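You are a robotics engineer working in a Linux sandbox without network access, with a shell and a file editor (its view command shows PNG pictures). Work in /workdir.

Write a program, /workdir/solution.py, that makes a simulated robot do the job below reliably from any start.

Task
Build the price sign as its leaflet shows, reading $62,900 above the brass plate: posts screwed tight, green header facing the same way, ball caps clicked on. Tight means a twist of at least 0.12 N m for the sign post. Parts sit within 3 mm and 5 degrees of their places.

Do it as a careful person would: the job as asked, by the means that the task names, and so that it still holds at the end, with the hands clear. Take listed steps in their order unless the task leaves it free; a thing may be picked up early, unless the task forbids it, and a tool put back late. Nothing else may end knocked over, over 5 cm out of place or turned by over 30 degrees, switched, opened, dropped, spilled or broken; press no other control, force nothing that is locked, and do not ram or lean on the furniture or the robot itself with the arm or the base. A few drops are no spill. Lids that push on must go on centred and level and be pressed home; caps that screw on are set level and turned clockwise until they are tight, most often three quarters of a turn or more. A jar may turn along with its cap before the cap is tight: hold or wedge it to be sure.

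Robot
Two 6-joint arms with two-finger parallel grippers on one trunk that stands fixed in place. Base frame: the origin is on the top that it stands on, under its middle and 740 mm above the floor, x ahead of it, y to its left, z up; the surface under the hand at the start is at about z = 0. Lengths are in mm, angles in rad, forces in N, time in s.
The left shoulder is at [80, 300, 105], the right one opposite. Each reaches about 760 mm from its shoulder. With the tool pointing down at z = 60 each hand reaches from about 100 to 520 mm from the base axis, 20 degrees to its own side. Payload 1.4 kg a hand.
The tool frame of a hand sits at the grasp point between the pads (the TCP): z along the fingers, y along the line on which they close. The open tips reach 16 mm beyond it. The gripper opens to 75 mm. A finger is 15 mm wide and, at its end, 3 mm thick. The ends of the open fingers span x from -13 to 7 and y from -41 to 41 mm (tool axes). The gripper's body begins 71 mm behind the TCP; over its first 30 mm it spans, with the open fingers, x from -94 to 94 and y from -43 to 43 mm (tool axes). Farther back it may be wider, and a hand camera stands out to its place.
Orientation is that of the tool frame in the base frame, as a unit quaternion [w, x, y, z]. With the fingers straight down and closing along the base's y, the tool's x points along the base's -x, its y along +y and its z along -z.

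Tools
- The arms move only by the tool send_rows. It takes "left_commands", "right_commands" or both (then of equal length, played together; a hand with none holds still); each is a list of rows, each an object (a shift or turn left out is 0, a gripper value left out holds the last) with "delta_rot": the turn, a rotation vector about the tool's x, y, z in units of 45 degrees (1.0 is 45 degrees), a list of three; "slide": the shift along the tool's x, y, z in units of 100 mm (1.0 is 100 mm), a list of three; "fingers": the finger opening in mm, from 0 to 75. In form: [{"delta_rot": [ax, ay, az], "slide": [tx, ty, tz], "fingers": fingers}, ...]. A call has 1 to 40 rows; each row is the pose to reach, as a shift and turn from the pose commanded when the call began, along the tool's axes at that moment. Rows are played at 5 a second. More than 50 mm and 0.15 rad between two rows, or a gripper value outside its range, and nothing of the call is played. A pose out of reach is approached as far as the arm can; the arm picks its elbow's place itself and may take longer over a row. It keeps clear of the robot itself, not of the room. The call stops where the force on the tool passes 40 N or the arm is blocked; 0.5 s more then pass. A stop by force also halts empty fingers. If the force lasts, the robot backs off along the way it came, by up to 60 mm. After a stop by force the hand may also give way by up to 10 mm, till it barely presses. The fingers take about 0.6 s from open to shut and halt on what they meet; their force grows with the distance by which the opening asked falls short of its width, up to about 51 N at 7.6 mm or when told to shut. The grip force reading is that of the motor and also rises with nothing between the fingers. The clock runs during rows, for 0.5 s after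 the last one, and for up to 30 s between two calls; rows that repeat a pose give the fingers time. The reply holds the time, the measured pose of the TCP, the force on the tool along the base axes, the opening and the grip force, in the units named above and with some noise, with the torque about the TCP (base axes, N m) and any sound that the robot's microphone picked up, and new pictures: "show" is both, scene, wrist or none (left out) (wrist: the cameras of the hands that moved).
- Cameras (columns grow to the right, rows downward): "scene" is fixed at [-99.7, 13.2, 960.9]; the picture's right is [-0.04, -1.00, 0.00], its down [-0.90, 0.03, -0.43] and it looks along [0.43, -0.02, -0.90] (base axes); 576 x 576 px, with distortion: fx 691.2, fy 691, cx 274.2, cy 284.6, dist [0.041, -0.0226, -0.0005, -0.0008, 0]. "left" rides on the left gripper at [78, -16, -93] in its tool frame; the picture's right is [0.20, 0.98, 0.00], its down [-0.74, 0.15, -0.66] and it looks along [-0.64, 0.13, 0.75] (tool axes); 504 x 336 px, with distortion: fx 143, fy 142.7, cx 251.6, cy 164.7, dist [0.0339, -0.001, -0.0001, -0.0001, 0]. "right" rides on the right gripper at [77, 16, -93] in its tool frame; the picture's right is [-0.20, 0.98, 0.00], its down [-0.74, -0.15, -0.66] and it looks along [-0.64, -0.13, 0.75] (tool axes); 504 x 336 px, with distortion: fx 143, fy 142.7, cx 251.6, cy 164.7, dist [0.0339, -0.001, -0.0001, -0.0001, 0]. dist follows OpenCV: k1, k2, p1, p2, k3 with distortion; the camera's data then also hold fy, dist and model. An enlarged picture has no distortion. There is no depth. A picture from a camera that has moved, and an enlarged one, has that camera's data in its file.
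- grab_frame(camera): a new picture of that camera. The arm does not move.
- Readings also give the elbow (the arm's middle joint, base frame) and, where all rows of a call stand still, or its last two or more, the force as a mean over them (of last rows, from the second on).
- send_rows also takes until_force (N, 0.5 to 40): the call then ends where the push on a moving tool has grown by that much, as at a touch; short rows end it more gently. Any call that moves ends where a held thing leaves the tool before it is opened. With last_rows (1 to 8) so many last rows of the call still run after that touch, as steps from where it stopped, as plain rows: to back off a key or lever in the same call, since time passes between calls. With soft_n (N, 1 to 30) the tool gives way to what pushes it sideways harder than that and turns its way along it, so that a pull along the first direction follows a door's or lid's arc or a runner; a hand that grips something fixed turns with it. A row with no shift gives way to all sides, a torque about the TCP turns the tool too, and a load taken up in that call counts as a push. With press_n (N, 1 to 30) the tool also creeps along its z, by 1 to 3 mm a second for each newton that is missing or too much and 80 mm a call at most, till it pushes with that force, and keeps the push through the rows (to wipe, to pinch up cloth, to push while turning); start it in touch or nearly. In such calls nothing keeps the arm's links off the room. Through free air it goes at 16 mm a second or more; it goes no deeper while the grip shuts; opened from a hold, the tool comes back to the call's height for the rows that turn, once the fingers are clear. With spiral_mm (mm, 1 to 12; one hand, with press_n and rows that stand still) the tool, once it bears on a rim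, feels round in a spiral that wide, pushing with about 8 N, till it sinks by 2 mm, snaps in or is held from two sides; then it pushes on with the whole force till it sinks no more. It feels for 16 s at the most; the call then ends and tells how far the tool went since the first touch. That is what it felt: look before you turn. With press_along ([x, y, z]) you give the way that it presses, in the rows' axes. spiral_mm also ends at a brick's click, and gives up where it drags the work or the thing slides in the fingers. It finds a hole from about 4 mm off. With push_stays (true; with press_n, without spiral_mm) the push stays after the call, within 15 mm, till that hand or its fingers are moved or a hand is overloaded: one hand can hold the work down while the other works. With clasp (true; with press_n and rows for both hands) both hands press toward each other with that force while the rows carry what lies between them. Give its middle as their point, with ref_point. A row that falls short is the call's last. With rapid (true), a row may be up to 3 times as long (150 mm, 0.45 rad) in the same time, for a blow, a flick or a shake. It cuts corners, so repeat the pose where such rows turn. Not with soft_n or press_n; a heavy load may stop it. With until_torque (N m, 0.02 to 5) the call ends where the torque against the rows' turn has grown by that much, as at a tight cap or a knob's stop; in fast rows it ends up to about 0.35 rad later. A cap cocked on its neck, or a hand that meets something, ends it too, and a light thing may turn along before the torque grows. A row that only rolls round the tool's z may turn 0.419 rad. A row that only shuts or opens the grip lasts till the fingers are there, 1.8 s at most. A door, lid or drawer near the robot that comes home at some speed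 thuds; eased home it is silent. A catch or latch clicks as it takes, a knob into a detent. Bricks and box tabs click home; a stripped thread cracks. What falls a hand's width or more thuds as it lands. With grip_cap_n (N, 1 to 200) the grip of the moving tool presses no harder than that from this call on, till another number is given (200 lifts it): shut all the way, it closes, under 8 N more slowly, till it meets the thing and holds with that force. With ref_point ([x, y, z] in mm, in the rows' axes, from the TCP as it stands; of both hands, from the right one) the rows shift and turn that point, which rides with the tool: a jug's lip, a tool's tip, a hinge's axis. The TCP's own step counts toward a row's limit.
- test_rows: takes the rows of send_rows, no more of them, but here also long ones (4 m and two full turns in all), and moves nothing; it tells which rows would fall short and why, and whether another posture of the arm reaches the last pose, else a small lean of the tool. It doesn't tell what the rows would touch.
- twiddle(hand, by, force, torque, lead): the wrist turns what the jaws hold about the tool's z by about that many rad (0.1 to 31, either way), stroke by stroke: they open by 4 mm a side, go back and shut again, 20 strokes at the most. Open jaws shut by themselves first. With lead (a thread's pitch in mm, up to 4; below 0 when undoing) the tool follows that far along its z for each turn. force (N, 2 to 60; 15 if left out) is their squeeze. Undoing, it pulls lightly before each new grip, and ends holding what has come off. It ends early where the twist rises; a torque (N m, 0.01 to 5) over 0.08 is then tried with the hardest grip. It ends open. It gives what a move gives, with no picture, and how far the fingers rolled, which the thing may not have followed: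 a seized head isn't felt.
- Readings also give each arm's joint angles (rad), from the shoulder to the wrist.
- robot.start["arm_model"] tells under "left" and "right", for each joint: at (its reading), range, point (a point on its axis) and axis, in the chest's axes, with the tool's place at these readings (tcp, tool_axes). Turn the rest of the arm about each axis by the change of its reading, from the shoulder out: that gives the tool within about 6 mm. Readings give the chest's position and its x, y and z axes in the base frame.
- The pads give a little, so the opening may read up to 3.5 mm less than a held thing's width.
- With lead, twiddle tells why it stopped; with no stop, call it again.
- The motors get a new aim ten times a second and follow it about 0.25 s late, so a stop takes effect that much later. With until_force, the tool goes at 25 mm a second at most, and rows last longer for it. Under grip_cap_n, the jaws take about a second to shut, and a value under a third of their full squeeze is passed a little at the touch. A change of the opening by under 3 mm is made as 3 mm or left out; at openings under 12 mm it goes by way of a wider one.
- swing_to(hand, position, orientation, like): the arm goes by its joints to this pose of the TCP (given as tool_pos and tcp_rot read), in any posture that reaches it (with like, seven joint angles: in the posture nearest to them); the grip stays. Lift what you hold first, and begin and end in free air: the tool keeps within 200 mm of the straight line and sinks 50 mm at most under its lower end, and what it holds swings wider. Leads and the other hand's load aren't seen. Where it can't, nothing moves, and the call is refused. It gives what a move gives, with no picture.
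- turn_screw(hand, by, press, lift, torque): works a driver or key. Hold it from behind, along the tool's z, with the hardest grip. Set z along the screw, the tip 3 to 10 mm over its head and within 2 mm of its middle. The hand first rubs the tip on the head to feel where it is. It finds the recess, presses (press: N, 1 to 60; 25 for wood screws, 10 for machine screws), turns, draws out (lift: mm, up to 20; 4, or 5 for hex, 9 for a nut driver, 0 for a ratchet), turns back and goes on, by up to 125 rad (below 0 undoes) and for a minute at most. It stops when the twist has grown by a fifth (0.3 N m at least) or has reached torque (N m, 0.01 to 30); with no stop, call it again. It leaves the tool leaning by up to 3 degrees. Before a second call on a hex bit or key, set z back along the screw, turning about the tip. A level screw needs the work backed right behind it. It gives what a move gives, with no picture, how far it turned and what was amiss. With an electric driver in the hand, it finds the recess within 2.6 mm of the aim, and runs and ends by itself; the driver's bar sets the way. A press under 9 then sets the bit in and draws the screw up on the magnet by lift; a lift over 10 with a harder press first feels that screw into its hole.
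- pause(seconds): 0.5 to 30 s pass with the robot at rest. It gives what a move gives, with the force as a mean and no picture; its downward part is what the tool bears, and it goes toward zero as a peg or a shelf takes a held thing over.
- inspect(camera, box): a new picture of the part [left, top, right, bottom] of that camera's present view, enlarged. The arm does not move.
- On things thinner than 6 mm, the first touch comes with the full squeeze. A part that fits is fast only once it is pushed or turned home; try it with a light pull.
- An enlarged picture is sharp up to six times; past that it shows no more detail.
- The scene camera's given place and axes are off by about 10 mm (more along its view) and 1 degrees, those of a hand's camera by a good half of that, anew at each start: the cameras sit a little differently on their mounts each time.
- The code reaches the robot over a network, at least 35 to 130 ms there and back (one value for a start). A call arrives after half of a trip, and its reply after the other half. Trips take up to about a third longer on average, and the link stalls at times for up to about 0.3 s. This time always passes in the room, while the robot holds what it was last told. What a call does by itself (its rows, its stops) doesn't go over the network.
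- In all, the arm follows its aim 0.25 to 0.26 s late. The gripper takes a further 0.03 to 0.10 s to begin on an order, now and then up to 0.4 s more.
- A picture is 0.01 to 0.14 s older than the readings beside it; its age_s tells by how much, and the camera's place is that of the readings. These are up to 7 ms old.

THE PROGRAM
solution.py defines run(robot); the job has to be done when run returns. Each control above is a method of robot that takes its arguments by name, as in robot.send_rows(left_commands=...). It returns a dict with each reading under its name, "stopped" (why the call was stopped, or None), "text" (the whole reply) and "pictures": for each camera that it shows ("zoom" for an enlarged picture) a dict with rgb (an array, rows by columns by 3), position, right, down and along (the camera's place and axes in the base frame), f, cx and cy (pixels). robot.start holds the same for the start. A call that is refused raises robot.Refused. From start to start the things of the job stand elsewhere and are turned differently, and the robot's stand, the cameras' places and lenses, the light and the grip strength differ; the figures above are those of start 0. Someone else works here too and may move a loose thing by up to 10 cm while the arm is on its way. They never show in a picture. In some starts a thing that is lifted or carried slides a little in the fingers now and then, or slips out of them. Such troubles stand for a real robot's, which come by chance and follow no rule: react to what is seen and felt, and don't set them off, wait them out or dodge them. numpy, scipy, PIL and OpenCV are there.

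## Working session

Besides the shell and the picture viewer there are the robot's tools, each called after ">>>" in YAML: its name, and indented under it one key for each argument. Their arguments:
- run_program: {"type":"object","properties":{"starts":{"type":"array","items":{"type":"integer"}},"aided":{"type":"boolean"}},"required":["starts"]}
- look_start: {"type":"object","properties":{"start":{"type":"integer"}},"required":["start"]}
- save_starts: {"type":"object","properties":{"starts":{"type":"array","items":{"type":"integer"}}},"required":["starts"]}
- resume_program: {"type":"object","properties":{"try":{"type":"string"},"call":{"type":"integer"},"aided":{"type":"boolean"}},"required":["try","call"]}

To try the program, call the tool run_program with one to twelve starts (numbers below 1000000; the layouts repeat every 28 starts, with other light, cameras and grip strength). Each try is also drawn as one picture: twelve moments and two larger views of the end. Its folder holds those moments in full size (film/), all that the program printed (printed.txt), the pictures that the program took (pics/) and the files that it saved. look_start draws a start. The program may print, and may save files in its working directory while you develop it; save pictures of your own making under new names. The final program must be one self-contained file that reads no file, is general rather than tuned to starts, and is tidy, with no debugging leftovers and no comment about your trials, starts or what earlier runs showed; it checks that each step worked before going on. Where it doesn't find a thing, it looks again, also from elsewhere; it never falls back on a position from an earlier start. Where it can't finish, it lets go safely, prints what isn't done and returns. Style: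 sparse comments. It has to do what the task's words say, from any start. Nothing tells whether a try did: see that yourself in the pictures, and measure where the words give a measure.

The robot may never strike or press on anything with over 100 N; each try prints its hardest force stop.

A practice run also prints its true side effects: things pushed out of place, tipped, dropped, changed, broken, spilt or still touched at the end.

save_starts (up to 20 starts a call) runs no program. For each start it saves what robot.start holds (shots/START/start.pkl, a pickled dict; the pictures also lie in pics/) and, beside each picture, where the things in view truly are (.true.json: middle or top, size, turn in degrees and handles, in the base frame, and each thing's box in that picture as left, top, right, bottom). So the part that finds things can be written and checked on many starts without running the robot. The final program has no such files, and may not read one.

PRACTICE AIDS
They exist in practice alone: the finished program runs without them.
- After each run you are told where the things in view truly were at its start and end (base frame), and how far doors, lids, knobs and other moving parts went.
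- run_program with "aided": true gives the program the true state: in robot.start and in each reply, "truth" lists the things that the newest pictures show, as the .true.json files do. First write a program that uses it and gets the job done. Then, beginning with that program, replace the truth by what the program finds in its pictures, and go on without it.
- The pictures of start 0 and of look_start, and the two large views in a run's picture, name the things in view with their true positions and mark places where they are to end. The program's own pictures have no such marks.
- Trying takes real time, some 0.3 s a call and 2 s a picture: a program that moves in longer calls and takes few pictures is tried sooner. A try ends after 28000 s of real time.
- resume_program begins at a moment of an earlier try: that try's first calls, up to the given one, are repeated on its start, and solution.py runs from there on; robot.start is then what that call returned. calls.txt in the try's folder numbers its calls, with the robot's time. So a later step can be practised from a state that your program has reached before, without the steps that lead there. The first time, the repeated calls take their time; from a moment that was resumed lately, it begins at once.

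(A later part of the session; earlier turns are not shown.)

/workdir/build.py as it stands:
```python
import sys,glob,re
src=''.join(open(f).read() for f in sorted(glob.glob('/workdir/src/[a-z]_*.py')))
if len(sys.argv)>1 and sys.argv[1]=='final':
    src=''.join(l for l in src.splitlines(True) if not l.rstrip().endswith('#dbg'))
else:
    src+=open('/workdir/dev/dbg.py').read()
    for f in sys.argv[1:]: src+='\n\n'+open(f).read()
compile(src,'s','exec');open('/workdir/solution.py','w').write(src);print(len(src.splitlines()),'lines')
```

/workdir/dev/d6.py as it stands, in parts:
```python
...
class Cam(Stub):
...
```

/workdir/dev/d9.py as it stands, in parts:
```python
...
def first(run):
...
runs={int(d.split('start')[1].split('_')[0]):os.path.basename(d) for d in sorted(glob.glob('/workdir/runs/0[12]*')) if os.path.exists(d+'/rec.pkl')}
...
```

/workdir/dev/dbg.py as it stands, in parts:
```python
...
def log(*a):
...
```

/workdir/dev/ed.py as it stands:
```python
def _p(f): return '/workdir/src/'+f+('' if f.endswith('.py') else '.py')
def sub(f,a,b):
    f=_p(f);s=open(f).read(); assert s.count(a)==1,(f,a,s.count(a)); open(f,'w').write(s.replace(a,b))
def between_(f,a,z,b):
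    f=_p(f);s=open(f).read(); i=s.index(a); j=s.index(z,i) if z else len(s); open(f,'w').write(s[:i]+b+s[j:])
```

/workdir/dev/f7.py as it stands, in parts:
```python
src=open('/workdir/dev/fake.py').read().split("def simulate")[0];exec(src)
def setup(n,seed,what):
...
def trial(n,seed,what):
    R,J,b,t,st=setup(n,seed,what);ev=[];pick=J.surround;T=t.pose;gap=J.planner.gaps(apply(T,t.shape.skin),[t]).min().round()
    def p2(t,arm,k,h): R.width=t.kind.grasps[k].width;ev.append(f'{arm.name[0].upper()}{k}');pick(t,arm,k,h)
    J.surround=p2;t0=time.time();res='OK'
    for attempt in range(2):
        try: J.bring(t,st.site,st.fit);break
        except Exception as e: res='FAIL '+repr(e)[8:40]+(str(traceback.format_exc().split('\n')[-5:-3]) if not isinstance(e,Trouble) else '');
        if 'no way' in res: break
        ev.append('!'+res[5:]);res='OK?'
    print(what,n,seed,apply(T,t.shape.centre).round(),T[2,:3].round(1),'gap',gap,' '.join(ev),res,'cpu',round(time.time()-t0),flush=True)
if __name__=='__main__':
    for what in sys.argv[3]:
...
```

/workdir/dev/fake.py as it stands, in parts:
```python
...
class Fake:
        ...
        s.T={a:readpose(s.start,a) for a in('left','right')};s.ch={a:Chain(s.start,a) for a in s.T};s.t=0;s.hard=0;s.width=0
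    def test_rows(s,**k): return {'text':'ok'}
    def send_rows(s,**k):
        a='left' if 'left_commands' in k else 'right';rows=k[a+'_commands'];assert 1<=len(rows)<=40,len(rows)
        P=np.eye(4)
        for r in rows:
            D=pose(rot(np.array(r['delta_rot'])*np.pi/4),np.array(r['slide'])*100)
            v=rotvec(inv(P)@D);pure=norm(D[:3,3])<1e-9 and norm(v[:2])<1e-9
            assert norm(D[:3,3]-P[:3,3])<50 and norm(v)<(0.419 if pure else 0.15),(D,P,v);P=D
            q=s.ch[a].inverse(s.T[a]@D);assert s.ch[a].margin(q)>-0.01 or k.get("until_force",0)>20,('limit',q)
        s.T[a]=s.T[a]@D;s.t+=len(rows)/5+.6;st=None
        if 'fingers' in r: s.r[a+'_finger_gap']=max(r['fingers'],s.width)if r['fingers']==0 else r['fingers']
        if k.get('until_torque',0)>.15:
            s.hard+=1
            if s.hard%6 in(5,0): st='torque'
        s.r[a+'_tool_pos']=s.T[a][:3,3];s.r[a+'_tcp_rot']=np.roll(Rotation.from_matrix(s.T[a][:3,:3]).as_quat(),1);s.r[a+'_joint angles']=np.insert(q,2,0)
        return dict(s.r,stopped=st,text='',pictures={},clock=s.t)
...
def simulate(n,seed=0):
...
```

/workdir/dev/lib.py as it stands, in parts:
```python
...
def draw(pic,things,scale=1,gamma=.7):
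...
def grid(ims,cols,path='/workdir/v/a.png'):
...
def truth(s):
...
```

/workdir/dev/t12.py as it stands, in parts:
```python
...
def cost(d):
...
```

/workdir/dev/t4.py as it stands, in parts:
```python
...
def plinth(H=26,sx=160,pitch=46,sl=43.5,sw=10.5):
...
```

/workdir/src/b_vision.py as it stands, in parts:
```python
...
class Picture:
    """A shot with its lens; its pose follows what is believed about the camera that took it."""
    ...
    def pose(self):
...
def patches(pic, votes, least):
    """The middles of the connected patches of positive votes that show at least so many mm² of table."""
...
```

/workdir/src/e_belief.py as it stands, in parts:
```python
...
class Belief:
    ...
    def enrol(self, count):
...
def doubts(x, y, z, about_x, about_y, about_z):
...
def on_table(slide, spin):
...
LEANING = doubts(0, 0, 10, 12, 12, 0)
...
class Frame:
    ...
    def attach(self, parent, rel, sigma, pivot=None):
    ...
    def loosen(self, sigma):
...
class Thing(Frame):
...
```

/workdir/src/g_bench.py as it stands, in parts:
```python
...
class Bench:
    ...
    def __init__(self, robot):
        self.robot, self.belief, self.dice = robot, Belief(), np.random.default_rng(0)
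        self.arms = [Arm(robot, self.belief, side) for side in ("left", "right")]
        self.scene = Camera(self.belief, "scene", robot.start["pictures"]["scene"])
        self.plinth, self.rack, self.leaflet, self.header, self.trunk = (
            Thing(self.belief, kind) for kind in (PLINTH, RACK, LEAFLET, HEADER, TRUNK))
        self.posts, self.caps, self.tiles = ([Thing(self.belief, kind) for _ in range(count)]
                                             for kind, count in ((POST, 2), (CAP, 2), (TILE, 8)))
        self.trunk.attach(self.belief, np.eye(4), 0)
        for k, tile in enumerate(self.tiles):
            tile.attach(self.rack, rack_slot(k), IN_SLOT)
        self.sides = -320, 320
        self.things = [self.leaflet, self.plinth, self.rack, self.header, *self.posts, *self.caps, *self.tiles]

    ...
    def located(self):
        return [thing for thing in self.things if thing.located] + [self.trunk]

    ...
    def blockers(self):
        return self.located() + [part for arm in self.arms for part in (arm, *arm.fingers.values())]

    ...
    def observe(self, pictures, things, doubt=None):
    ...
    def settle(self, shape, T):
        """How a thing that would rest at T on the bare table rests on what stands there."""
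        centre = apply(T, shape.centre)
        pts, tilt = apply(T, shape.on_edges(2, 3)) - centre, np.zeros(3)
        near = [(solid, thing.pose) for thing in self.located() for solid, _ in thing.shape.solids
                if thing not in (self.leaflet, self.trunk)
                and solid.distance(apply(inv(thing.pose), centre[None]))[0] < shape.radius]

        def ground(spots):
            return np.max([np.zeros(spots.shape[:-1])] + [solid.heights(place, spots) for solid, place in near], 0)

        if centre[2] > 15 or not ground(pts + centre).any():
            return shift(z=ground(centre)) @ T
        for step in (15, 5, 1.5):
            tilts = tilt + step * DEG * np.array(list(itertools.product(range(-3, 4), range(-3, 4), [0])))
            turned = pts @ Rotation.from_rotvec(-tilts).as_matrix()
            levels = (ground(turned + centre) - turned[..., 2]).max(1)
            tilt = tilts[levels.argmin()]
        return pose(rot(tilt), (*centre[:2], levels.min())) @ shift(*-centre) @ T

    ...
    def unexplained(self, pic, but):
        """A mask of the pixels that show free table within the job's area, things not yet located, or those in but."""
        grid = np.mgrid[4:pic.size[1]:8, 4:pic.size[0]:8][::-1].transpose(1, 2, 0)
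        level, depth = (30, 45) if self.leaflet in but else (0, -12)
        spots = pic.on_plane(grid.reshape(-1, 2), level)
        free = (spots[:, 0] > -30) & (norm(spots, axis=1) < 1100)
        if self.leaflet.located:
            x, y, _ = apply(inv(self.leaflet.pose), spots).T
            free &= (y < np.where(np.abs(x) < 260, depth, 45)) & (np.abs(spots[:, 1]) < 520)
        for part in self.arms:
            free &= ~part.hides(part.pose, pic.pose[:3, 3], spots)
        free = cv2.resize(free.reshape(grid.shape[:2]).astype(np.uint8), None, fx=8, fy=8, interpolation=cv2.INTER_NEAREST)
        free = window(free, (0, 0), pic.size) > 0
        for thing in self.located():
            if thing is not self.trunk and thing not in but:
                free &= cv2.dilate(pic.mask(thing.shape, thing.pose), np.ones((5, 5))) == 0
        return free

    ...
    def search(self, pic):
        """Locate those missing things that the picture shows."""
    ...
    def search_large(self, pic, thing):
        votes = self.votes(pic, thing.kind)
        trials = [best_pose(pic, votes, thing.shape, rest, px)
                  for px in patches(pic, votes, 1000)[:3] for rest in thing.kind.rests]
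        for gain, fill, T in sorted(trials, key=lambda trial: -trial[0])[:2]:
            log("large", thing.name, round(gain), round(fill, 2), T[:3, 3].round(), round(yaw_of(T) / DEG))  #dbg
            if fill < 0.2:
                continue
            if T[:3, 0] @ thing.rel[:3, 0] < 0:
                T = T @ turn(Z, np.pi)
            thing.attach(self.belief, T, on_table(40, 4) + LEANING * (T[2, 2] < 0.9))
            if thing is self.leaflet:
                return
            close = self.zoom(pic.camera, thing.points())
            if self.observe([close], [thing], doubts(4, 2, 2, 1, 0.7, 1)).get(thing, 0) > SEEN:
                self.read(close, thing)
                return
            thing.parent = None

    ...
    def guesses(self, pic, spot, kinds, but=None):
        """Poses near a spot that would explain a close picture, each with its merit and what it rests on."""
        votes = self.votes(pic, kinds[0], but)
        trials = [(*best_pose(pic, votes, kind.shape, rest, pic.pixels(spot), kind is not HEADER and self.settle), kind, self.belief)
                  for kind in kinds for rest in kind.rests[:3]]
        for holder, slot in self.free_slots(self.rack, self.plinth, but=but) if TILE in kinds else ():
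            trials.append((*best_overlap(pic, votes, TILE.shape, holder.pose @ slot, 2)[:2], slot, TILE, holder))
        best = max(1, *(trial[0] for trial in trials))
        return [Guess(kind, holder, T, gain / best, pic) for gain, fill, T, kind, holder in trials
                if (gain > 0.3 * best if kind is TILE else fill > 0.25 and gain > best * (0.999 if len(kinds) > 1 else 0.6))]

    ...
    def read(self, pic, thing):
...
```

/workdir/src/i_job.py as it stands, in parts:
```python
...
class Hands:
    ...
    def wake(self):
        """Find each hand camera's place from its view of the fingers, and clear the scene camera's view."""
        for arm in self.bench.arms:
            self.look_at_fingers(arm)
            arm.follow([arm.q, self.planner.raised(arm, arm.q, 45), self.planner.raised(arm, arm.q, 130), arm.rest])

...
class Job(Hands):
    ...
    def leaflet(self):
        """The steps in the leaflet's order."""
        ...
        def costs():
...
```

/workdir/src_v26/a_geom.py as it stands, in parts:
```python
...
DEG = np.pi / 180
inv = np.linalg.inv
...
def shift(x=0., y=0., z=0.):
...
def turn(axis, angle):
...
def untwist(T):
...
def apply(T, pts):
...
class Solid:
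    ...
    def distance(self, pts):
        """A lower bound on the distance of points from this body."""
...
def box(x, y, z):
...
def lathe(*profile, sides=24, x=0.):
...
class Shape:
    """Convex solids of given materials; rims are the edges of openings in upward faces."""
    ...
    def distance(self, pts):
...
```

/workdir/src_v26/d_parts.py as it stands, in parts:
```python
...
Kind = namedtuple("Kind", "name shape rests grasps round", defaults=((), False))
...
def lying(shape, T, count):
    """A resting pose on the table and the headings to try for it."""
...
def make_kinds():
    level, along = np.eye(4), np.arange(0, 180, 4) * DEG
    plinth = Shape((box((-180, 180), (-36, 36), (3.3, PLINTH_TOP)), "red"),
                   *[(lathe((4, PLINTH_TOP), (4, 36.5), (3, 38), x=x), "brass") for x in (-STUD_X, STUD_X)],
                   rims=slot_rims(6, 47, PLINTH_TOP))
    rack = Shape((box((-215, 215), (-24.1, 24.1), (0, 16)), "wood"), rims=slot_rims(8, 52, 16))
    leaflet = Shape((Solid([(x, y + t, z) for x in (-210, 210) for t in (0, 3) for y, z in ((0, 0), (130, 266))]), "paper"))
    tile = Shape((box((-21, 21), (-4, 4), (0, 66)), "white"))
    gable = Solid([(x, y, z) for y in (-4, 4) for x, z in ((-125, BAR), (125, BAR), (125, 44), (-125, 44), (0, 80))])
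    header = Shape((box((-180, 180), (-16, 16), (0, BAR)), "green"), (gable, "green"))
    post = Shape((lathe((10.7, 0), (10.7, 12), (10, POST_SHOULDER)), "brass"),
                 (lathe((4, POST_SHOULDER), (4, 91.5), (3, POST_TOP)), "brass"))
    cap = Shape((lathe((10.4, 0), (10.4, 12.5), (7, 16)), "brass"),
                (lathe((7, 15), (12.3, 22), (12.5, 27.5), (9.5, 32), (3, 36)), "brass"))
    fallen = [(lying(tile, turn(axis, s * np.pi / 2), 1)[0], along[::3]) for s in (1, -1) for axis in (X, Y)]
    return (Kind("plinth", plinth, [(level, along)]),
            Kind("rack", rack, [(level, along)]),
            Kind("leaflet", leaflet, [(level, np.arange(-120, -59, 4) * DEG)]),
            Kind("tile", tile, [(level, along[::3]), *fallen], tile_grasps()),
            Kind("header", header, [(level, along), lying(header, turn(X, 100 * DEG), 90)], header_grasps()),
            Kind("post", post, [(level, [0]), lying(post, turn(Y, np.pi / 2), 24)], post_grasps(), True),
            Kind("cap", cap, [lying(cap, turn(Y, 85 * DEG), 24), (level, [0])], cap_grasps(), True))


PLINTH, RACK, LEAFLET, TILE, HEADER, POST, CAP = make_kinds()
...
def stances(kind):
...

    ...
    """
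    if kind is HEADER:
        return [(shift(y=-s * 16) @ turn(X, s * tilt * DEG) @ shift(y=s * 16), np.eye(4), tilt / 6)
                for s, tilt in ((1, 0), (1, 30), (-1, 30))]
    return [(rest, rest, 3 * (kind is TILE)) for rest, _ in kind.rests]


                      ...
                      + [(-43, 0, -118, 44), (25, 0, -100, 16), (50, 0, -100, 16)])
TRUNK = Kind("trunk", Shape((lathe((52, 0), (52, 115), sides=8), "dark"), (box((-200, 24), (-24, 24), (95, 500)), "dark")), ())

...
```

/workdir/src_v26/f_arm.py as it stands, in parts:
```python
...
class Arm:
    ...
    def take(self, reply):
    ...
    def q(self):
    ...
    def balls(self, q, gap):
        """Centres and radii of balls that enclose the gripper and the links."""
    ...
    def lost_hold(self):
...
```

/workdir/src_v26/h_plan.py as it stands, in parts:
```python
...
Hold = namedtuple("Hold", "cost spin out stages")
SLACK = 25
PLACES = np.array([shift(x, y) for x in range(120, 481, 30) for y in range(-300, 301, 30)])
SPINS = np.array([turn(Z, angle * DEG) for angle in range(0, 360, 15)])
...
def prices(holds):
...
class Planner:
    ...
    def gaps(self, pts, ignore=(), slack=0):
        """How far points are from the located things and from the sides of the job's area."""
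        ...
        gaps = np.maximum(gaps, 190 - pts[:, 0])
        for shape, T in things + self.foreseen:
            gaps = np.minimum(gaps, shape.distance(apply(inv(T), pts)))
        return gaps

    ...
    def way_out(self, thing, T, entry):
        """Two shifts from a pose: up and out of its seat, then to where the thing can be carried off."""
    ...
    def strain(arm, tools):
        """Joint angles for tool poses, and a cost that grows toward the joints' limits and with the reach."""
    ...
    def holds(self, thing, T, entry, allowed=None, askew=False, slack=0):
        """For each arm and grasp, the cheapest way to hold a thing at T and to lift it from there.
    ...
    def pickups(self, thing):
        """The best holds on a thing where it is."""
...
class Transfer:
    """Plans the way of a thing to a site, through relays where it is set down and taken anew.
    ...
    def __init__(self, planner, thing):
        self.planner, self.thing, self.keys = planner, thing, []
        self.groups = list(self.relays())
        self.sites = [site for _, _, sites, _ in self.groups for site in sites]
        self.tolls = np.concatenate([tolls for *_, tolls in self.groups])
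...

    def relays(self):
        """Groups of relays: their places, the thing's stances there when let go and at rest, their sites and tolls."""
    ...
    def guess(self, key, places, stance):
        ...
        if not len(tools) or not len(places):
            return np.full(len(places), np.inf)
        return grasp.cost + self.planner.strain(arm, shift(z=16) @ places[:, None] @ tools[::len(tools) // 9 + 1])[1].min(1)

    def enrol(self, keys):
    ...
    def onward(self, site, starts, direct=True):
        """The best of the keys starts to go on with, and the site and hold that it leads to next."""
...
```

View /workdir/v/a.png

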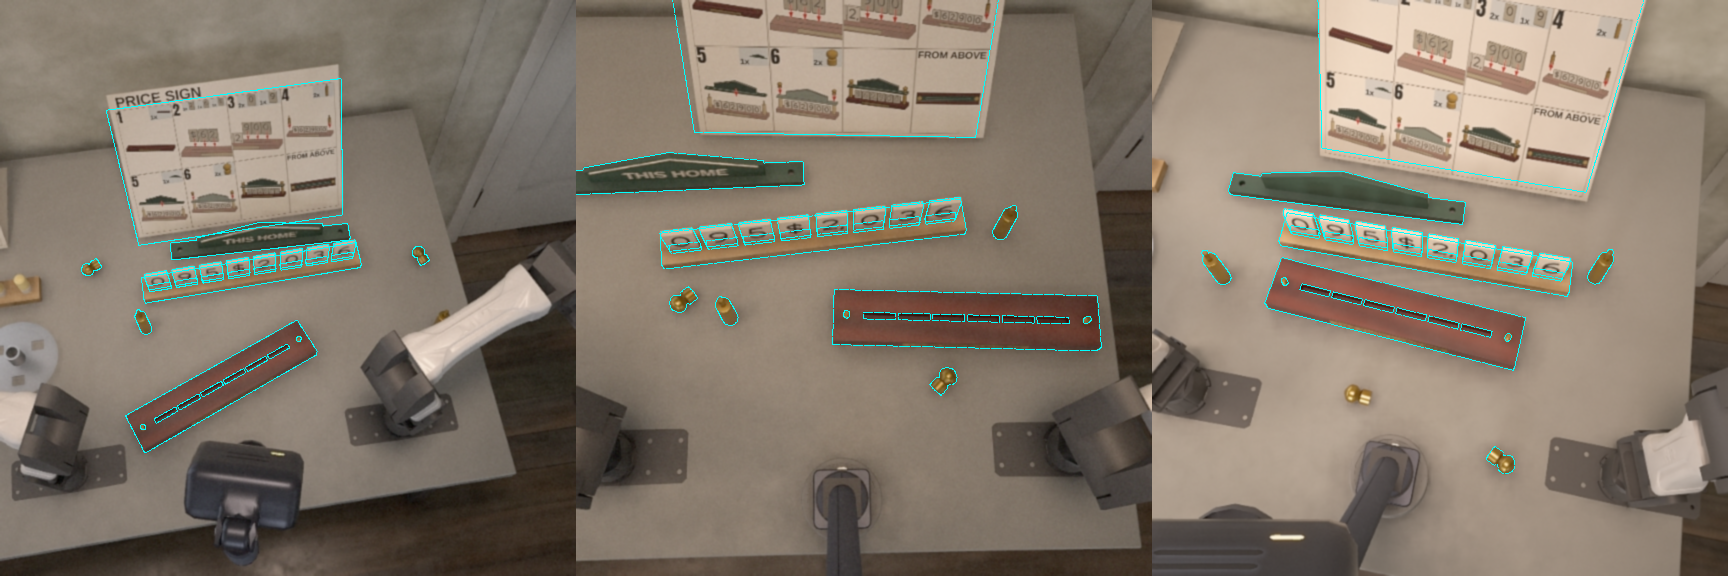

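```bash
cd /workdir && python3 - <<'EOF'
exec(open('/workdir/dev/ed.py').read())
sub('g_bench','''        return self.located() + [part for arm in self.arms for part in (arm, *arm.fingers.values())]''','''        return self.located()[:-1] + [part for arm in self.arms for part in (arm, *arm.fingers.values())]''')
sub('g_bench','''        return [thing for thing in self.things if thing.located] + [self.trunk]''','''        return [thing for thing in self.things if thing.located]''')
sub('g_bench','self.located()[:-1]','self.located()')
sub('g_bench','if thing not in (self.leaflet, self.trunk)\n                and solid','if thing is not self.leaflet\n                and solid')
sub('g_bench','if thing is not self.trunk and thing not in but:','if thing not in but:')
sub('g_bench','''        self.plinth, self.rack, self.leaflet, self.header, self.trunk = (
            Thing(self.belief, kind) for kind in (PLINTH, RACK, LEAFLET, HEADER, TRUNK))''','''        self.plinth, self.rack, self.leaflet, self.header = (
            Thing(self.belief, kind) for kind in (PLINTH, RACK, LEAFLET, HEADER))''')
sub('g_bench','''        self.trunk.attach(self.belief, np.eye(4), 0)
''','')
sub('h_plan','for shape, T in things + self.foreseen:','for shape, T in [(TRUNK, np.eye(4)), *things, *self.foreseen]:')
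sub('d_parts','''TRUNK = Kind("trunk", Shape((lathe((52, 0), (52, 115), sides=8), "dark"), (box((-200, 24), (-24, 24), (95, 500)), "dark")), ())''','''TRUNK = Shape((lathe((52, 0), (52, 115), sides=8), "dark"), (box((-200, 24), (-24, 24), (95, 500)), "dark"))''')
EOF
grep -n "trunk" src/*.py dev/dbg.py; python3 -c "
exec(open('/workdir/dev/lib.py').read())
print(sorted({t['name'] for n in range(28) for t in truth(n)}))
print([t for t in truth(0) if 'leaf' in t['name'] or 'instr' in t['name']])"
cat > dev/d11.py <<'EOF'
s=open('/workdir/dev/d9.py').read();exec(s.split("for n,run in")[0])
ims=[]
for n in list(runs)[::4]:
    o=first(runs[n])
    if not o: continue
    st,reply,zs=o;R=Cam(st);J=Job(R);b=J.bench;R.wide=reply['pictures']['scene'];R.zooms=zs;R.cam=b.scene;R.made=False
    for a in b.arms: a.take(reply)
    pic=Picture(R.wide,b.scene);b.search(pic);T=b.leaflet.pose;im=draw(pic,[b.leaflet]);s=b.belief.observe([pic],[b.leaflet],b.blockers(),doubts(12,12,0,0,0,2))
    im2=draw(pic,[b.leaflet]);m=(im2==(255,255,0)).all(-1);im[m]=(0,0,255)
    print(n,{k.name:round(v,2) for k,v in s.items()},(untwist(inv(T)@b.leaflet.pose)*[1,1,1,57,57,57]).round(1));ims.append(im[:300,60:520])
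grid(ims,4)
EOF
python3 dev/d11.py
```

```text
['ball cap', 'bulb block', 'dollar tile', 'five tile', 'light bulb', 'nine tile', 'sign header', 'sign plinth', 'sign post', 'six tile', 'three tile', 'two tile', 'zero tile']
[]
7 {'leaflet': np.float64(0.73)} [-5.9 13.7  0.   0.   0.   0.2]
16 {'leaflet': np.float64(0.59)} [-11.  -16.8   0.    0.    0.    1.1]
5 {'leaflet': np.float64(0.61)} [7.9 6.6 0.  0.  0.  0.8]
34 {'leaflet': np.float64(0.62)} [-4.8  7.3  0.   0.   0.  -0.2]
52 {'leaflet': np.float64(0.62)} [-0.9 -9.9  0.   0.   0.   1.6]
62 {'leaflet': np.float64(0.92)} [ 9.9 -1.4  0.   0.   0.   0.5]
80 {'leaflet': np.float64(0.59)} [-8.8 -7.6  0.   0.   0.   1.6]
84 {'leaflet': np.float64(0.77)} [ 0.8 -0.4  0.   0.   0.   0.3]
96 {'leaflet': np.float64(0.8)} [-12.8   5.9   0.    0.    0.   -0.1]
121 {'leaflet': np.float64(0.73)} [  2.9 -16.7   0.    0.    0.   -0.5]
136 {'leaflet': np.float64(0.72)} [-16.7 -17.7   0.    0.    0.   -1. ]
153 {'leaflet': np.float64(0.77)} [ 5.  -9.7  0.   0.   0.   1.3]
```

View /workdir/v/a.png

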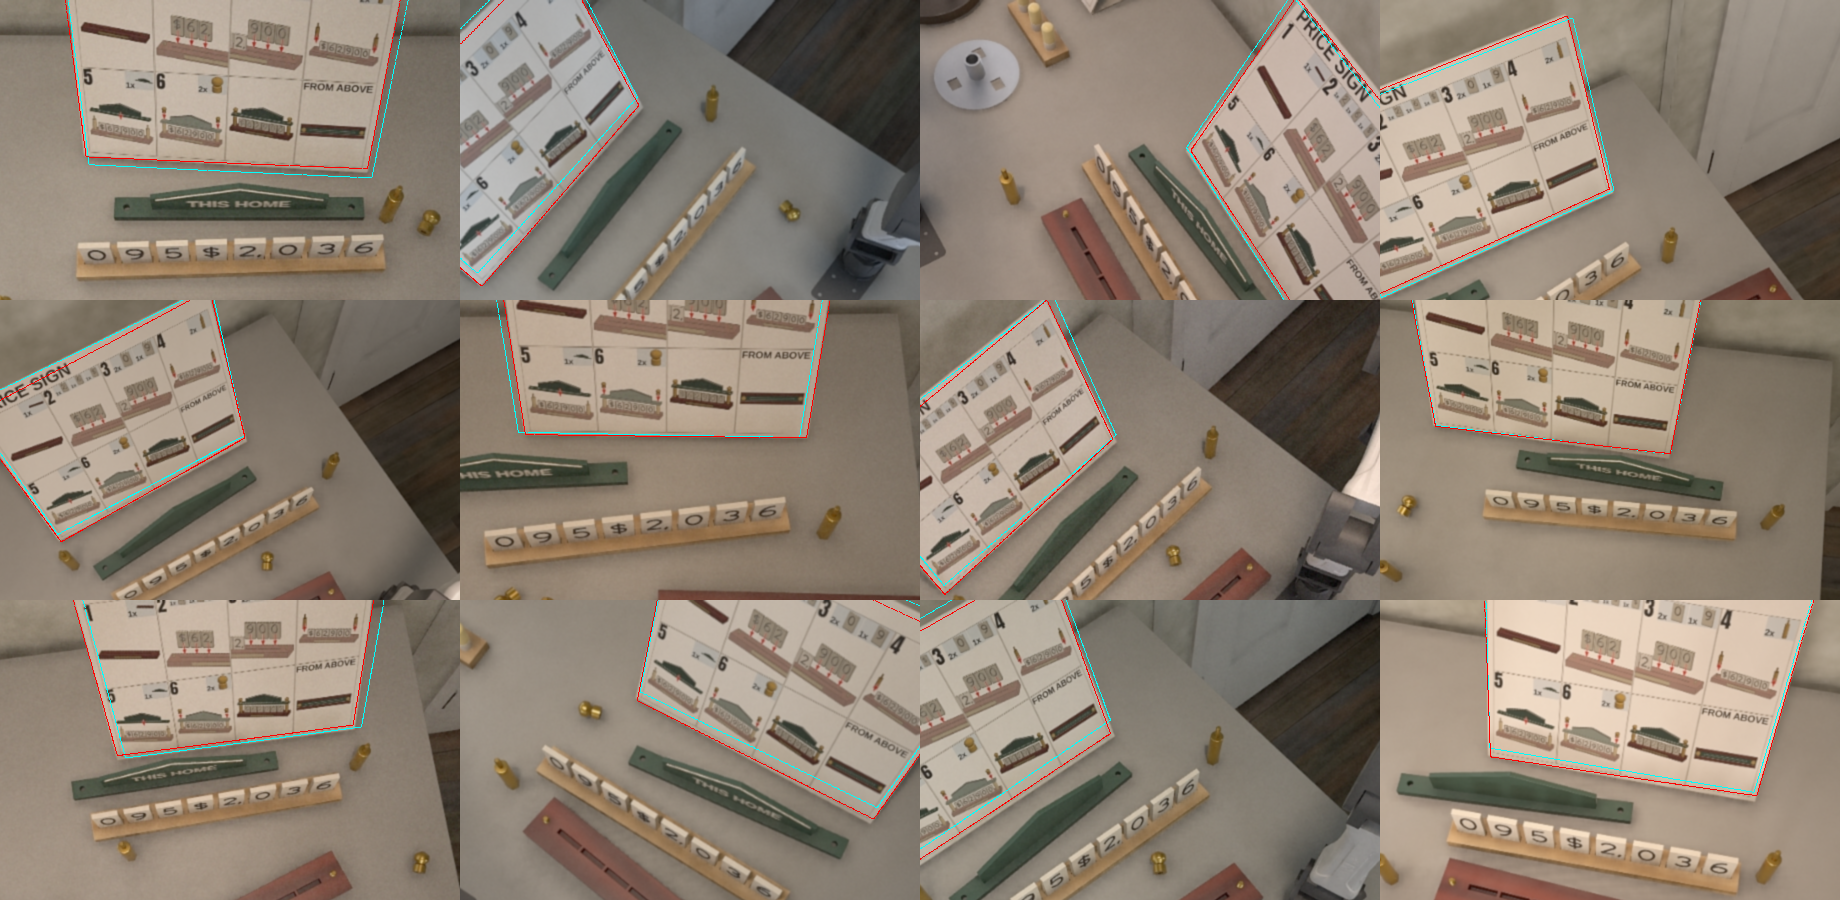

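```bash
cd /workdir && python3 - <<'EOF'
exec(open('/workdir/dev/ed.py').read())
sub('g_bench','''            if thing is self.leaflet:
                return
''','''            if thing is self.leaflet:
                thing.loosen(LEANING / 5)
                self.observe([pic], [thing], on_table(12, 2))
                return
''')
EOF
cat > dev/f8.py <<'EOF'
exec(open('/workdir/dev/f7.py').read().split("def trial")[0])
for n in eval(sys.argv[1]):
    R,J,b,t,st=setup(n,1,'h');P=J.planner;H=P.pickups(t)
    near={x.name:round(x.shape.distance(apply(inv(x.pose)@t.pose,t.shape.skin)).min()) for x in b.located() if x is not t}
    print(n,'holds',len(H),[(a.name[0],k,round(h.cost)) for (a,k),h in H.items()][:5],'gable dir',t.pose[:2,2].round(1),{k:v for k,v in near.items() if v<25},P.way_out(t,t.pose,0)[1])
EOF
export OMP_NUM_THREADS=1 OPENBLAS_NUM_THREADS=1; python3 dev/f8.py "[1,17,19,22,23,24,27]"; python3 - <<'EOF' 2>&1 | tail -12 | cut -c1-170
exec(open('/workdir/dev/fake.py').read().split("if __name__")[0].replace("traceback.format_exc().split('\\n')[-5:-3]","[l for l in traceback.format_exc().split('\\n') if 'src/' in l]"))
simulate(24,0)
EOF
grep -h "left the tool" runs/02*/log.txt | cut -c1-220 | head -5
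```

```text
1 holds 3 [('l', 24, 12), ('l', 36, 15), ('l', 48, 16)] gable dir [-0.8 -0.5] {'leaflet': -1, 'rack': 2} [-19.98 -13.3   88.  ]
17 holds 12 [('l', 24, 13), ('l', 23, 13), ('r', 21, 13), ('l', 22, 13), ('l', 35, 16)] gable dir [-1.   0.1] {'rack': 0} [23.92 -1.93 16.  ]
19 holds 7 [('r', 21, 13), ('l', 24, 13), ('r', 45, 16), ('l', 36, 16), ('r', 44, 16)] gable dir [-1.  0.] {'rack': -1} [24.   -0.43 16.  ]
22 holds 0 [] gable dir [ 1.  -0.2] {'plinth': -1, 'tile': 21} [23.71 -3.73 40.  ]
23 holds 3 [('r', 24, 12), ('r', 36, 15), ('r', 48, 15)] gable dir [ 1.  -0.2] {'rack': 20, 'cap': 22} [23.33 -5.64 16.  ]
24 holds 0 [] gable dir [ 0.9 -0.3] {'leaflet': 1, 'rack': 20} [ 0.  0. 28.]
27 holds 0 [] gable dir [-1. -0.] {'leaflet': -1} [-24.    -0.41  88.  ]
24 EXC AssertionError(('limit', array([-0.19, -0.93,  2.29,  1.56,  1.39,  1.6 ]))) ['  File "/workdir/src/i_job.py", line 601, in build', '  File "/workdir/src/i_job.py"
24 cR14 tR5 tR0 tR0 tR2 tR6 tR0 tR6 tR0 tR0 pR0 sim 400 cpu 12
   #89 send_rows right joints allow a turn about the tool's z of: [2.618, -1.571] stopped in row 7 (right hand): the held thing left the tool; the commanded pose is now the measured one
  right 11 rows {'show': 'wrist'} at [214.9 -63.3 154.9] F [1.1 2.7 1.5] M [-0.03  0.05  0.01] gap 0.0 stopped in row 7 (right hand): the held thing left the tool; the commanded pose is now the measured one 125.0
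TROUBLE the right arm was stopped: stopped in row 7 (right hand): the held thing left the tool; the commanded pose is now the measured one
   #814 send_rows left joints allow a turn about the tool's z of: [1.745, -1.745] stopped in row 8 (left hand): the held thing left the tool; the commanded pose is now the measured one
  left 16 rows {'show': 'wrist'} at [147.9 234.2 164.1] F [0.8 0.6 1.2] M [-0.04  0.   -0.03] gap 0.0 stopped in row 8 (left hand): the held thing left the tool; the commanded pose is now the measured one 1310.5
```

```bash
cd /workdir && python3 - <<'EOF'
exec(open('/workdir/dev/ed.py').read())
sub('d_parts','''    if kind is HEADER:
        return [(shift(y=-s * 16) @ turn(X, s * tilt * DEG) @ shift(y=s * 16), np.eye(4), tilt / 6)
                for s, tilt in ((1, 0), (1, 30), (-1, 30))]
    return [(rest, rest, 3 * (kind is TILE)) for rest, _ in kind.rests]''','''    rocking = [shift(y=-s * 16) @ turn(X, s * 30 * DEG) @ shift(y=s * 16) for s in (1, -1) if kind is HEADER]
    return [(rest, rest, 3 * (kind is TILE)) for rest, _ in kind.rests] + [(T, np.eye(4), 5) for T in rocking]''')
sub('d_parts','''[(level, along), lying(header, turn(X, 100 * DEG), 90)]''','''[(level, along), *(lying(header, turn(X, s * 100 * DEG), 90) for s in (1, -1))]''')
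sub('g_bench','for px in patches(pic, votes, 1000)[:3] for rest in thing.kind.rests]','for px in patches(pic, votes, 1000)[:3] for rest in thing.kind.rests[:2]]')
sub('g_bench','for kind in kinds for rest in kind.rests[:3]]','for kind in kinds for rest in kind.rests[:2 + (kind is TILE)]]')
sub('i_job','''        for arm in self.bench.arms:
            if arm.lost_hold():
                log("DROPPED"''','''        reply = self.bench.robot.pause(seconds=1)
        for arm in self.bench.arms:
            arm.take(reply)
            if arm.lost_hold():
                log("DROPPED"''')
s=open('dev/fake.py').read()
s=s.replace("    def test_rows(s,**k)","    def pause(s,**k): return dict(s.r,stopped=None,text='',pictures={},clock=s.t)\n    def test_rows(s,**k)")
open('dev/fake.py','w').write(s)
EOF
export OMP_NUM_THREADS=1 OPENBLAS_NUM_THREADS=1; (python3 dev/f7.py "[1,17,19,23,0,2,3]" "[1]" h > /tmp/fa.out 2>&1 &) ; python3 - <<'EOF' 2>&1 | tail -12 | cut -c1-700
exec(open('/workdir/dev/fake.py').read().split("if __name__")[0].replace("traceback.format_exc().split('\\n')[-5:-3]","[l.split(',')[-2:] for l in traceback.format_exc().split('\\n') if 'src/' in l]"))
simulate(24,0)
EOF
sleep 45; cat /tmp/fa.out | cut -c1-140
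```

```text
24 EXC AssertionError(('limit', array([-0.19, -0.93,  2.29,  1.56,  1.39,  1.6 ]))) [[' line 603', ' in build'], [' line 531', ' in perform'], [' line 347', ' in bring'], [' line 301', ' in put'], [' line 245', ' in leave'], [' line 194', ' in move'], [' line 143', ' in send']]
24 cR14 tR5 tR0 tR0 tR2 tR6 tR0 tR6 tR0 tR0 pR0 sim 401 cpu 12
h 1 1 [471.  72.  11.] [ 0.   1.  -0.2] gap -1.0  FAIL 'no way was found to bring the h cpu 3
h 17 1 [425.  28.  11.] [ 0.   1.  -0.2] gap -0.0  FAIL 'no way was found to bring the h cpu 4
h 19 1 [439. -18.  11.] [ 0.   1.  -0.2] gap -1.0  FAIL 'no way was found to bring the h cpu 4
h 23 1 [ 445. -102.   11.] [ 0.   1.  -0.2] gap 2.0  FAIL 'no way was found to bring the h cpu 3
h 0 1 [307. -77.  11.] [ 0.   1.  -0.2] gap 18.0 L21 L2 L3 OK cpu 5
h 2 1 [422.  72.  11.] [ 0.   1.  -0.2] gap 4.0 R45 L9 L3 OK cpu 12
h 3 1 [260. -75.  11.] [ 0.   1.  -0.2] gap -0.0 R22 L7 L3 OK cpu 11
```

```bash
cd /workdir && sed -i "s/margin(q)>-0.01/margin(q)>-0.05/" dev/fake.py && cat > dev/f8.py <<'EOF'
exec(open('/workdir/dev/f7.py').read().split("def trial")[0])
for n in eval(sys.argv[1]):
    R,J,b,t,st=setup(n,1,'h');P=J.planner;H=P.pickups(t);Tr=Transfer(P,t)
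    ends=P.holds(t,st.site.anchor.pose@st.site.rel,st.site.entry,st.site.grasps)
    print(n,[len(g[2]) for g in Tr.groups],'ends',[(a.name[0],k) for a,k in ends],'plinth',b.plinth.pose[:2,3].round(),'leaflet',b.leaflet.pose[:2,3].round())
    Tr.enrol(H);i=np.cumsum([0]+[len(g[2]) for g in Tr.groups])
    print([np.isfinite(Tr.costs[0,a:c]).any(1).sum() for a,c in zip(i,i[1:])])
    w=Tr.work_out;cnt=Counter()
    def w2(r,o):
        c=w(r,o);cnt[(np.searchsorted(i,r,'right')-1,any(k in H for k in c),np.isfinite(Tr.costs[1,r]).any())]+=1;return c
    Tr.work_out=w2;print(Tr.onward(st.site,prices(H)) is not None,dict(cnt))
EOF
python3 dev/f8.py "[17,19,23]" | sed 's/np.int64//g; s/np.True_/T/g; s/np.False_/F/g'
```

```text
17 [232, 144, 153, 248, 232] ends [('l', 5), ('l', 3), ('l', 13), ('l', 11), ('r', 12), ('r', 10)] plinth [253. 124.] leaflet [515. -87.]
[(0), (113), (0), (193), (0)]
False {((3), False, T): 77, ((3), False, F): 2, ((3), True, F): 1}
19 [310, 173, 191, 326, 298] ends [('l', 10), ('l', 12), ('l', 8), ('r', 3), ('r', 5)] plinth [231.  92.] leaflet [540. -90.]
[(0), (166), (0), (268), (0)]
False {((3), False, T): 77, ((3), True, F): 2, ((3), False, F): 1}
23 [222, 100, 111, 210, 214] ends [('l', 10), ('l', 12), ('l', 8), ('r', 3), ('r', 5)] plinth [219.  41.] leaflet [ 542. -255.]
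[(0), (26), (0), (90), (0)]
False {((3), False, T): 73, ((3), False, F): 7}
```

```bash
cd /workdir && python3 - <<'EOF'
exec(open('/workdir/dev/ed.py').read())
sub('h_plan','''        return grasp.cost + self.planner.strain(arm, shift(z=16) @ places[:, None] @ tools[::len(tools) // 9 + 1])[1].min(1)
''','''        q, cost = self.planner.strain(arm, shift(z=8) @ places[:, None] @ tools[::len(tools) // 9 + 1])
        centres, radii = arm.balls(q[np.isfinite(cost)], grasp.gap)
        cells = np.rint((centres[:, radii > 12] - CELLS[0, 0, 0]) / CELL).astype(int)
        room = self.free.ravel()[np.ravel_multi_index(np.moveaxis(cells, -1, 0), self.free.shape, "clip")]
        cost[np.isfinite(cost)] += np.where((room > radii[radii > 12]).all(1), 0, np.inf)
        return grasp.cost + cost.min(1)
''')
sub('h_plan','''        self.groups = list(self.relays())
''','''        self.free = np.minimum(planner.gaps(CELLS.reshape(-1, 3), [thing]).reshape(CELLS.shape[:3]), CELLS[..., 2])
        self.groups = list(self.relays())
''')
sub('h_plan','''SLACK = 25
''','''SLACK, CELL = 25, 12
CELLS = np.moveaxis(np.mgrid[-48:640:CELL, -600:601:CELL, 0:300:CELL], 0, -1)
''')
EOF
export OMP_NUM_THREADS=1 OPENBLAS_NUM_THREADS=1; (python3 dev/f7.py "range(14)" "[1]" h > /tmp/fa.out 2>&1 &) ; python3 dev/f7.py "range(14,28)" "[1]" h > /tmp/fb.out; sleep 15;  cat /tmp/fa.out /tmp/fb.out | sed 's/\[ 0. .*gap/gap/' | cut -c1-90
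```

```text
h 0 1 [307. -77.  11.] gap 18.0 L21 L0 L3 OK cpu 4
h 1 1 [471.  72.  11.] gap -1.0  FAIL 'no way was found to bring the h cpu 2
h 2 1 [422.  72.  11.] gap 4.0 R21 L7 L3 OK cpu 3
h 3 1 [260. -75.  11.] gap -0.0 R22 L7 L3 OK cpu 10
h 4 1 [457. -33.  11.] gap 1.0 R21 L7 L3 OK cpu 3
h 5 1 [462.  23.  11.] gap 26.0 L24 R0 R10 OK cpu 11
h 6 1 [476. 267.  11.] gap 10.0 L25 L5 OK cpu 10
h 7 1 [446. -23.  11.] gap 9.0 L24 L3 OK cpu 2
h 8 1 [133. -41.  11.] gap 1.0 L45 L10 OK cpu 10
h 9 1 [403.  -5.  11.] gap 8.0 R20 R3 OK cpu 2
h 10 1 [437.  34.  11.] gap -0.0 R21 L8 L3 OK cpu 9
h 11 1 [461. -53.  11.] gap 24.0 R21 L10 OK cpu 2
h 14 1 [459. 100.  11.] gap 34.0 L23 L3 OK cpu 2
h 15 1 [421.   6.  11.] gap 17.0 L23 L3 OK cpu 2
h 16 1 [424. -90.  11.] gap 16.0 R24 L7 L3 OK cpu 4
h 17 1 [425.  28.  11.] gap -0.0 L23 R2 L3 OK cpu 15
h 18 1 [379. -13.  11.] gap -1.0 L24 L3 OK cpu 12
h 19 1 [439. -18.  11.] gap -1.0  FAIL 'no way was found to bring the h cpu 4
h 20 1 [ 445. -208.   11.] gap 33.0 R20 R12 OK cpu 6
h 21 1 [245.   9.  11.] gap -0.0 L20 L1 OK cpu 2
h 22 1 [218.  90.  11.] gap -1.0  FAIL 'no way was found to bring the h cpu 1
h 23 1 [ 445. -102.   11.] gap 2.0 R36 R3 OK cpu 6
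h 24 1 [473. -72.  11.] gap 1.0  FAIL 'no way was found to bring the h cpu 1
h 25 1 [238. -10.  11.] gap 1.0 L21 L10 OK cpu 2
h 26 1 [ 460. -218.   11.] gap 24.0 R24 L3 OK cpu 2
h 27 1 [540.  -9.  11.] gap -1.0  FAIL 'no way was found to bring the h cpu 1
```

```bash
cd /workdir && export OMP_NUM_THREADS=1 OPENBLAS_NUM_THREADS=1; python3 build.py dev/d1.py && python3 dev/fake.py "[3]"
```

```text
2552 lines
3 tR6 tR6 tR6 tL1 tR5 tL1 pL0 pR0 hR10 cL11 cR6 cR8 sim 631 cpu 22
```

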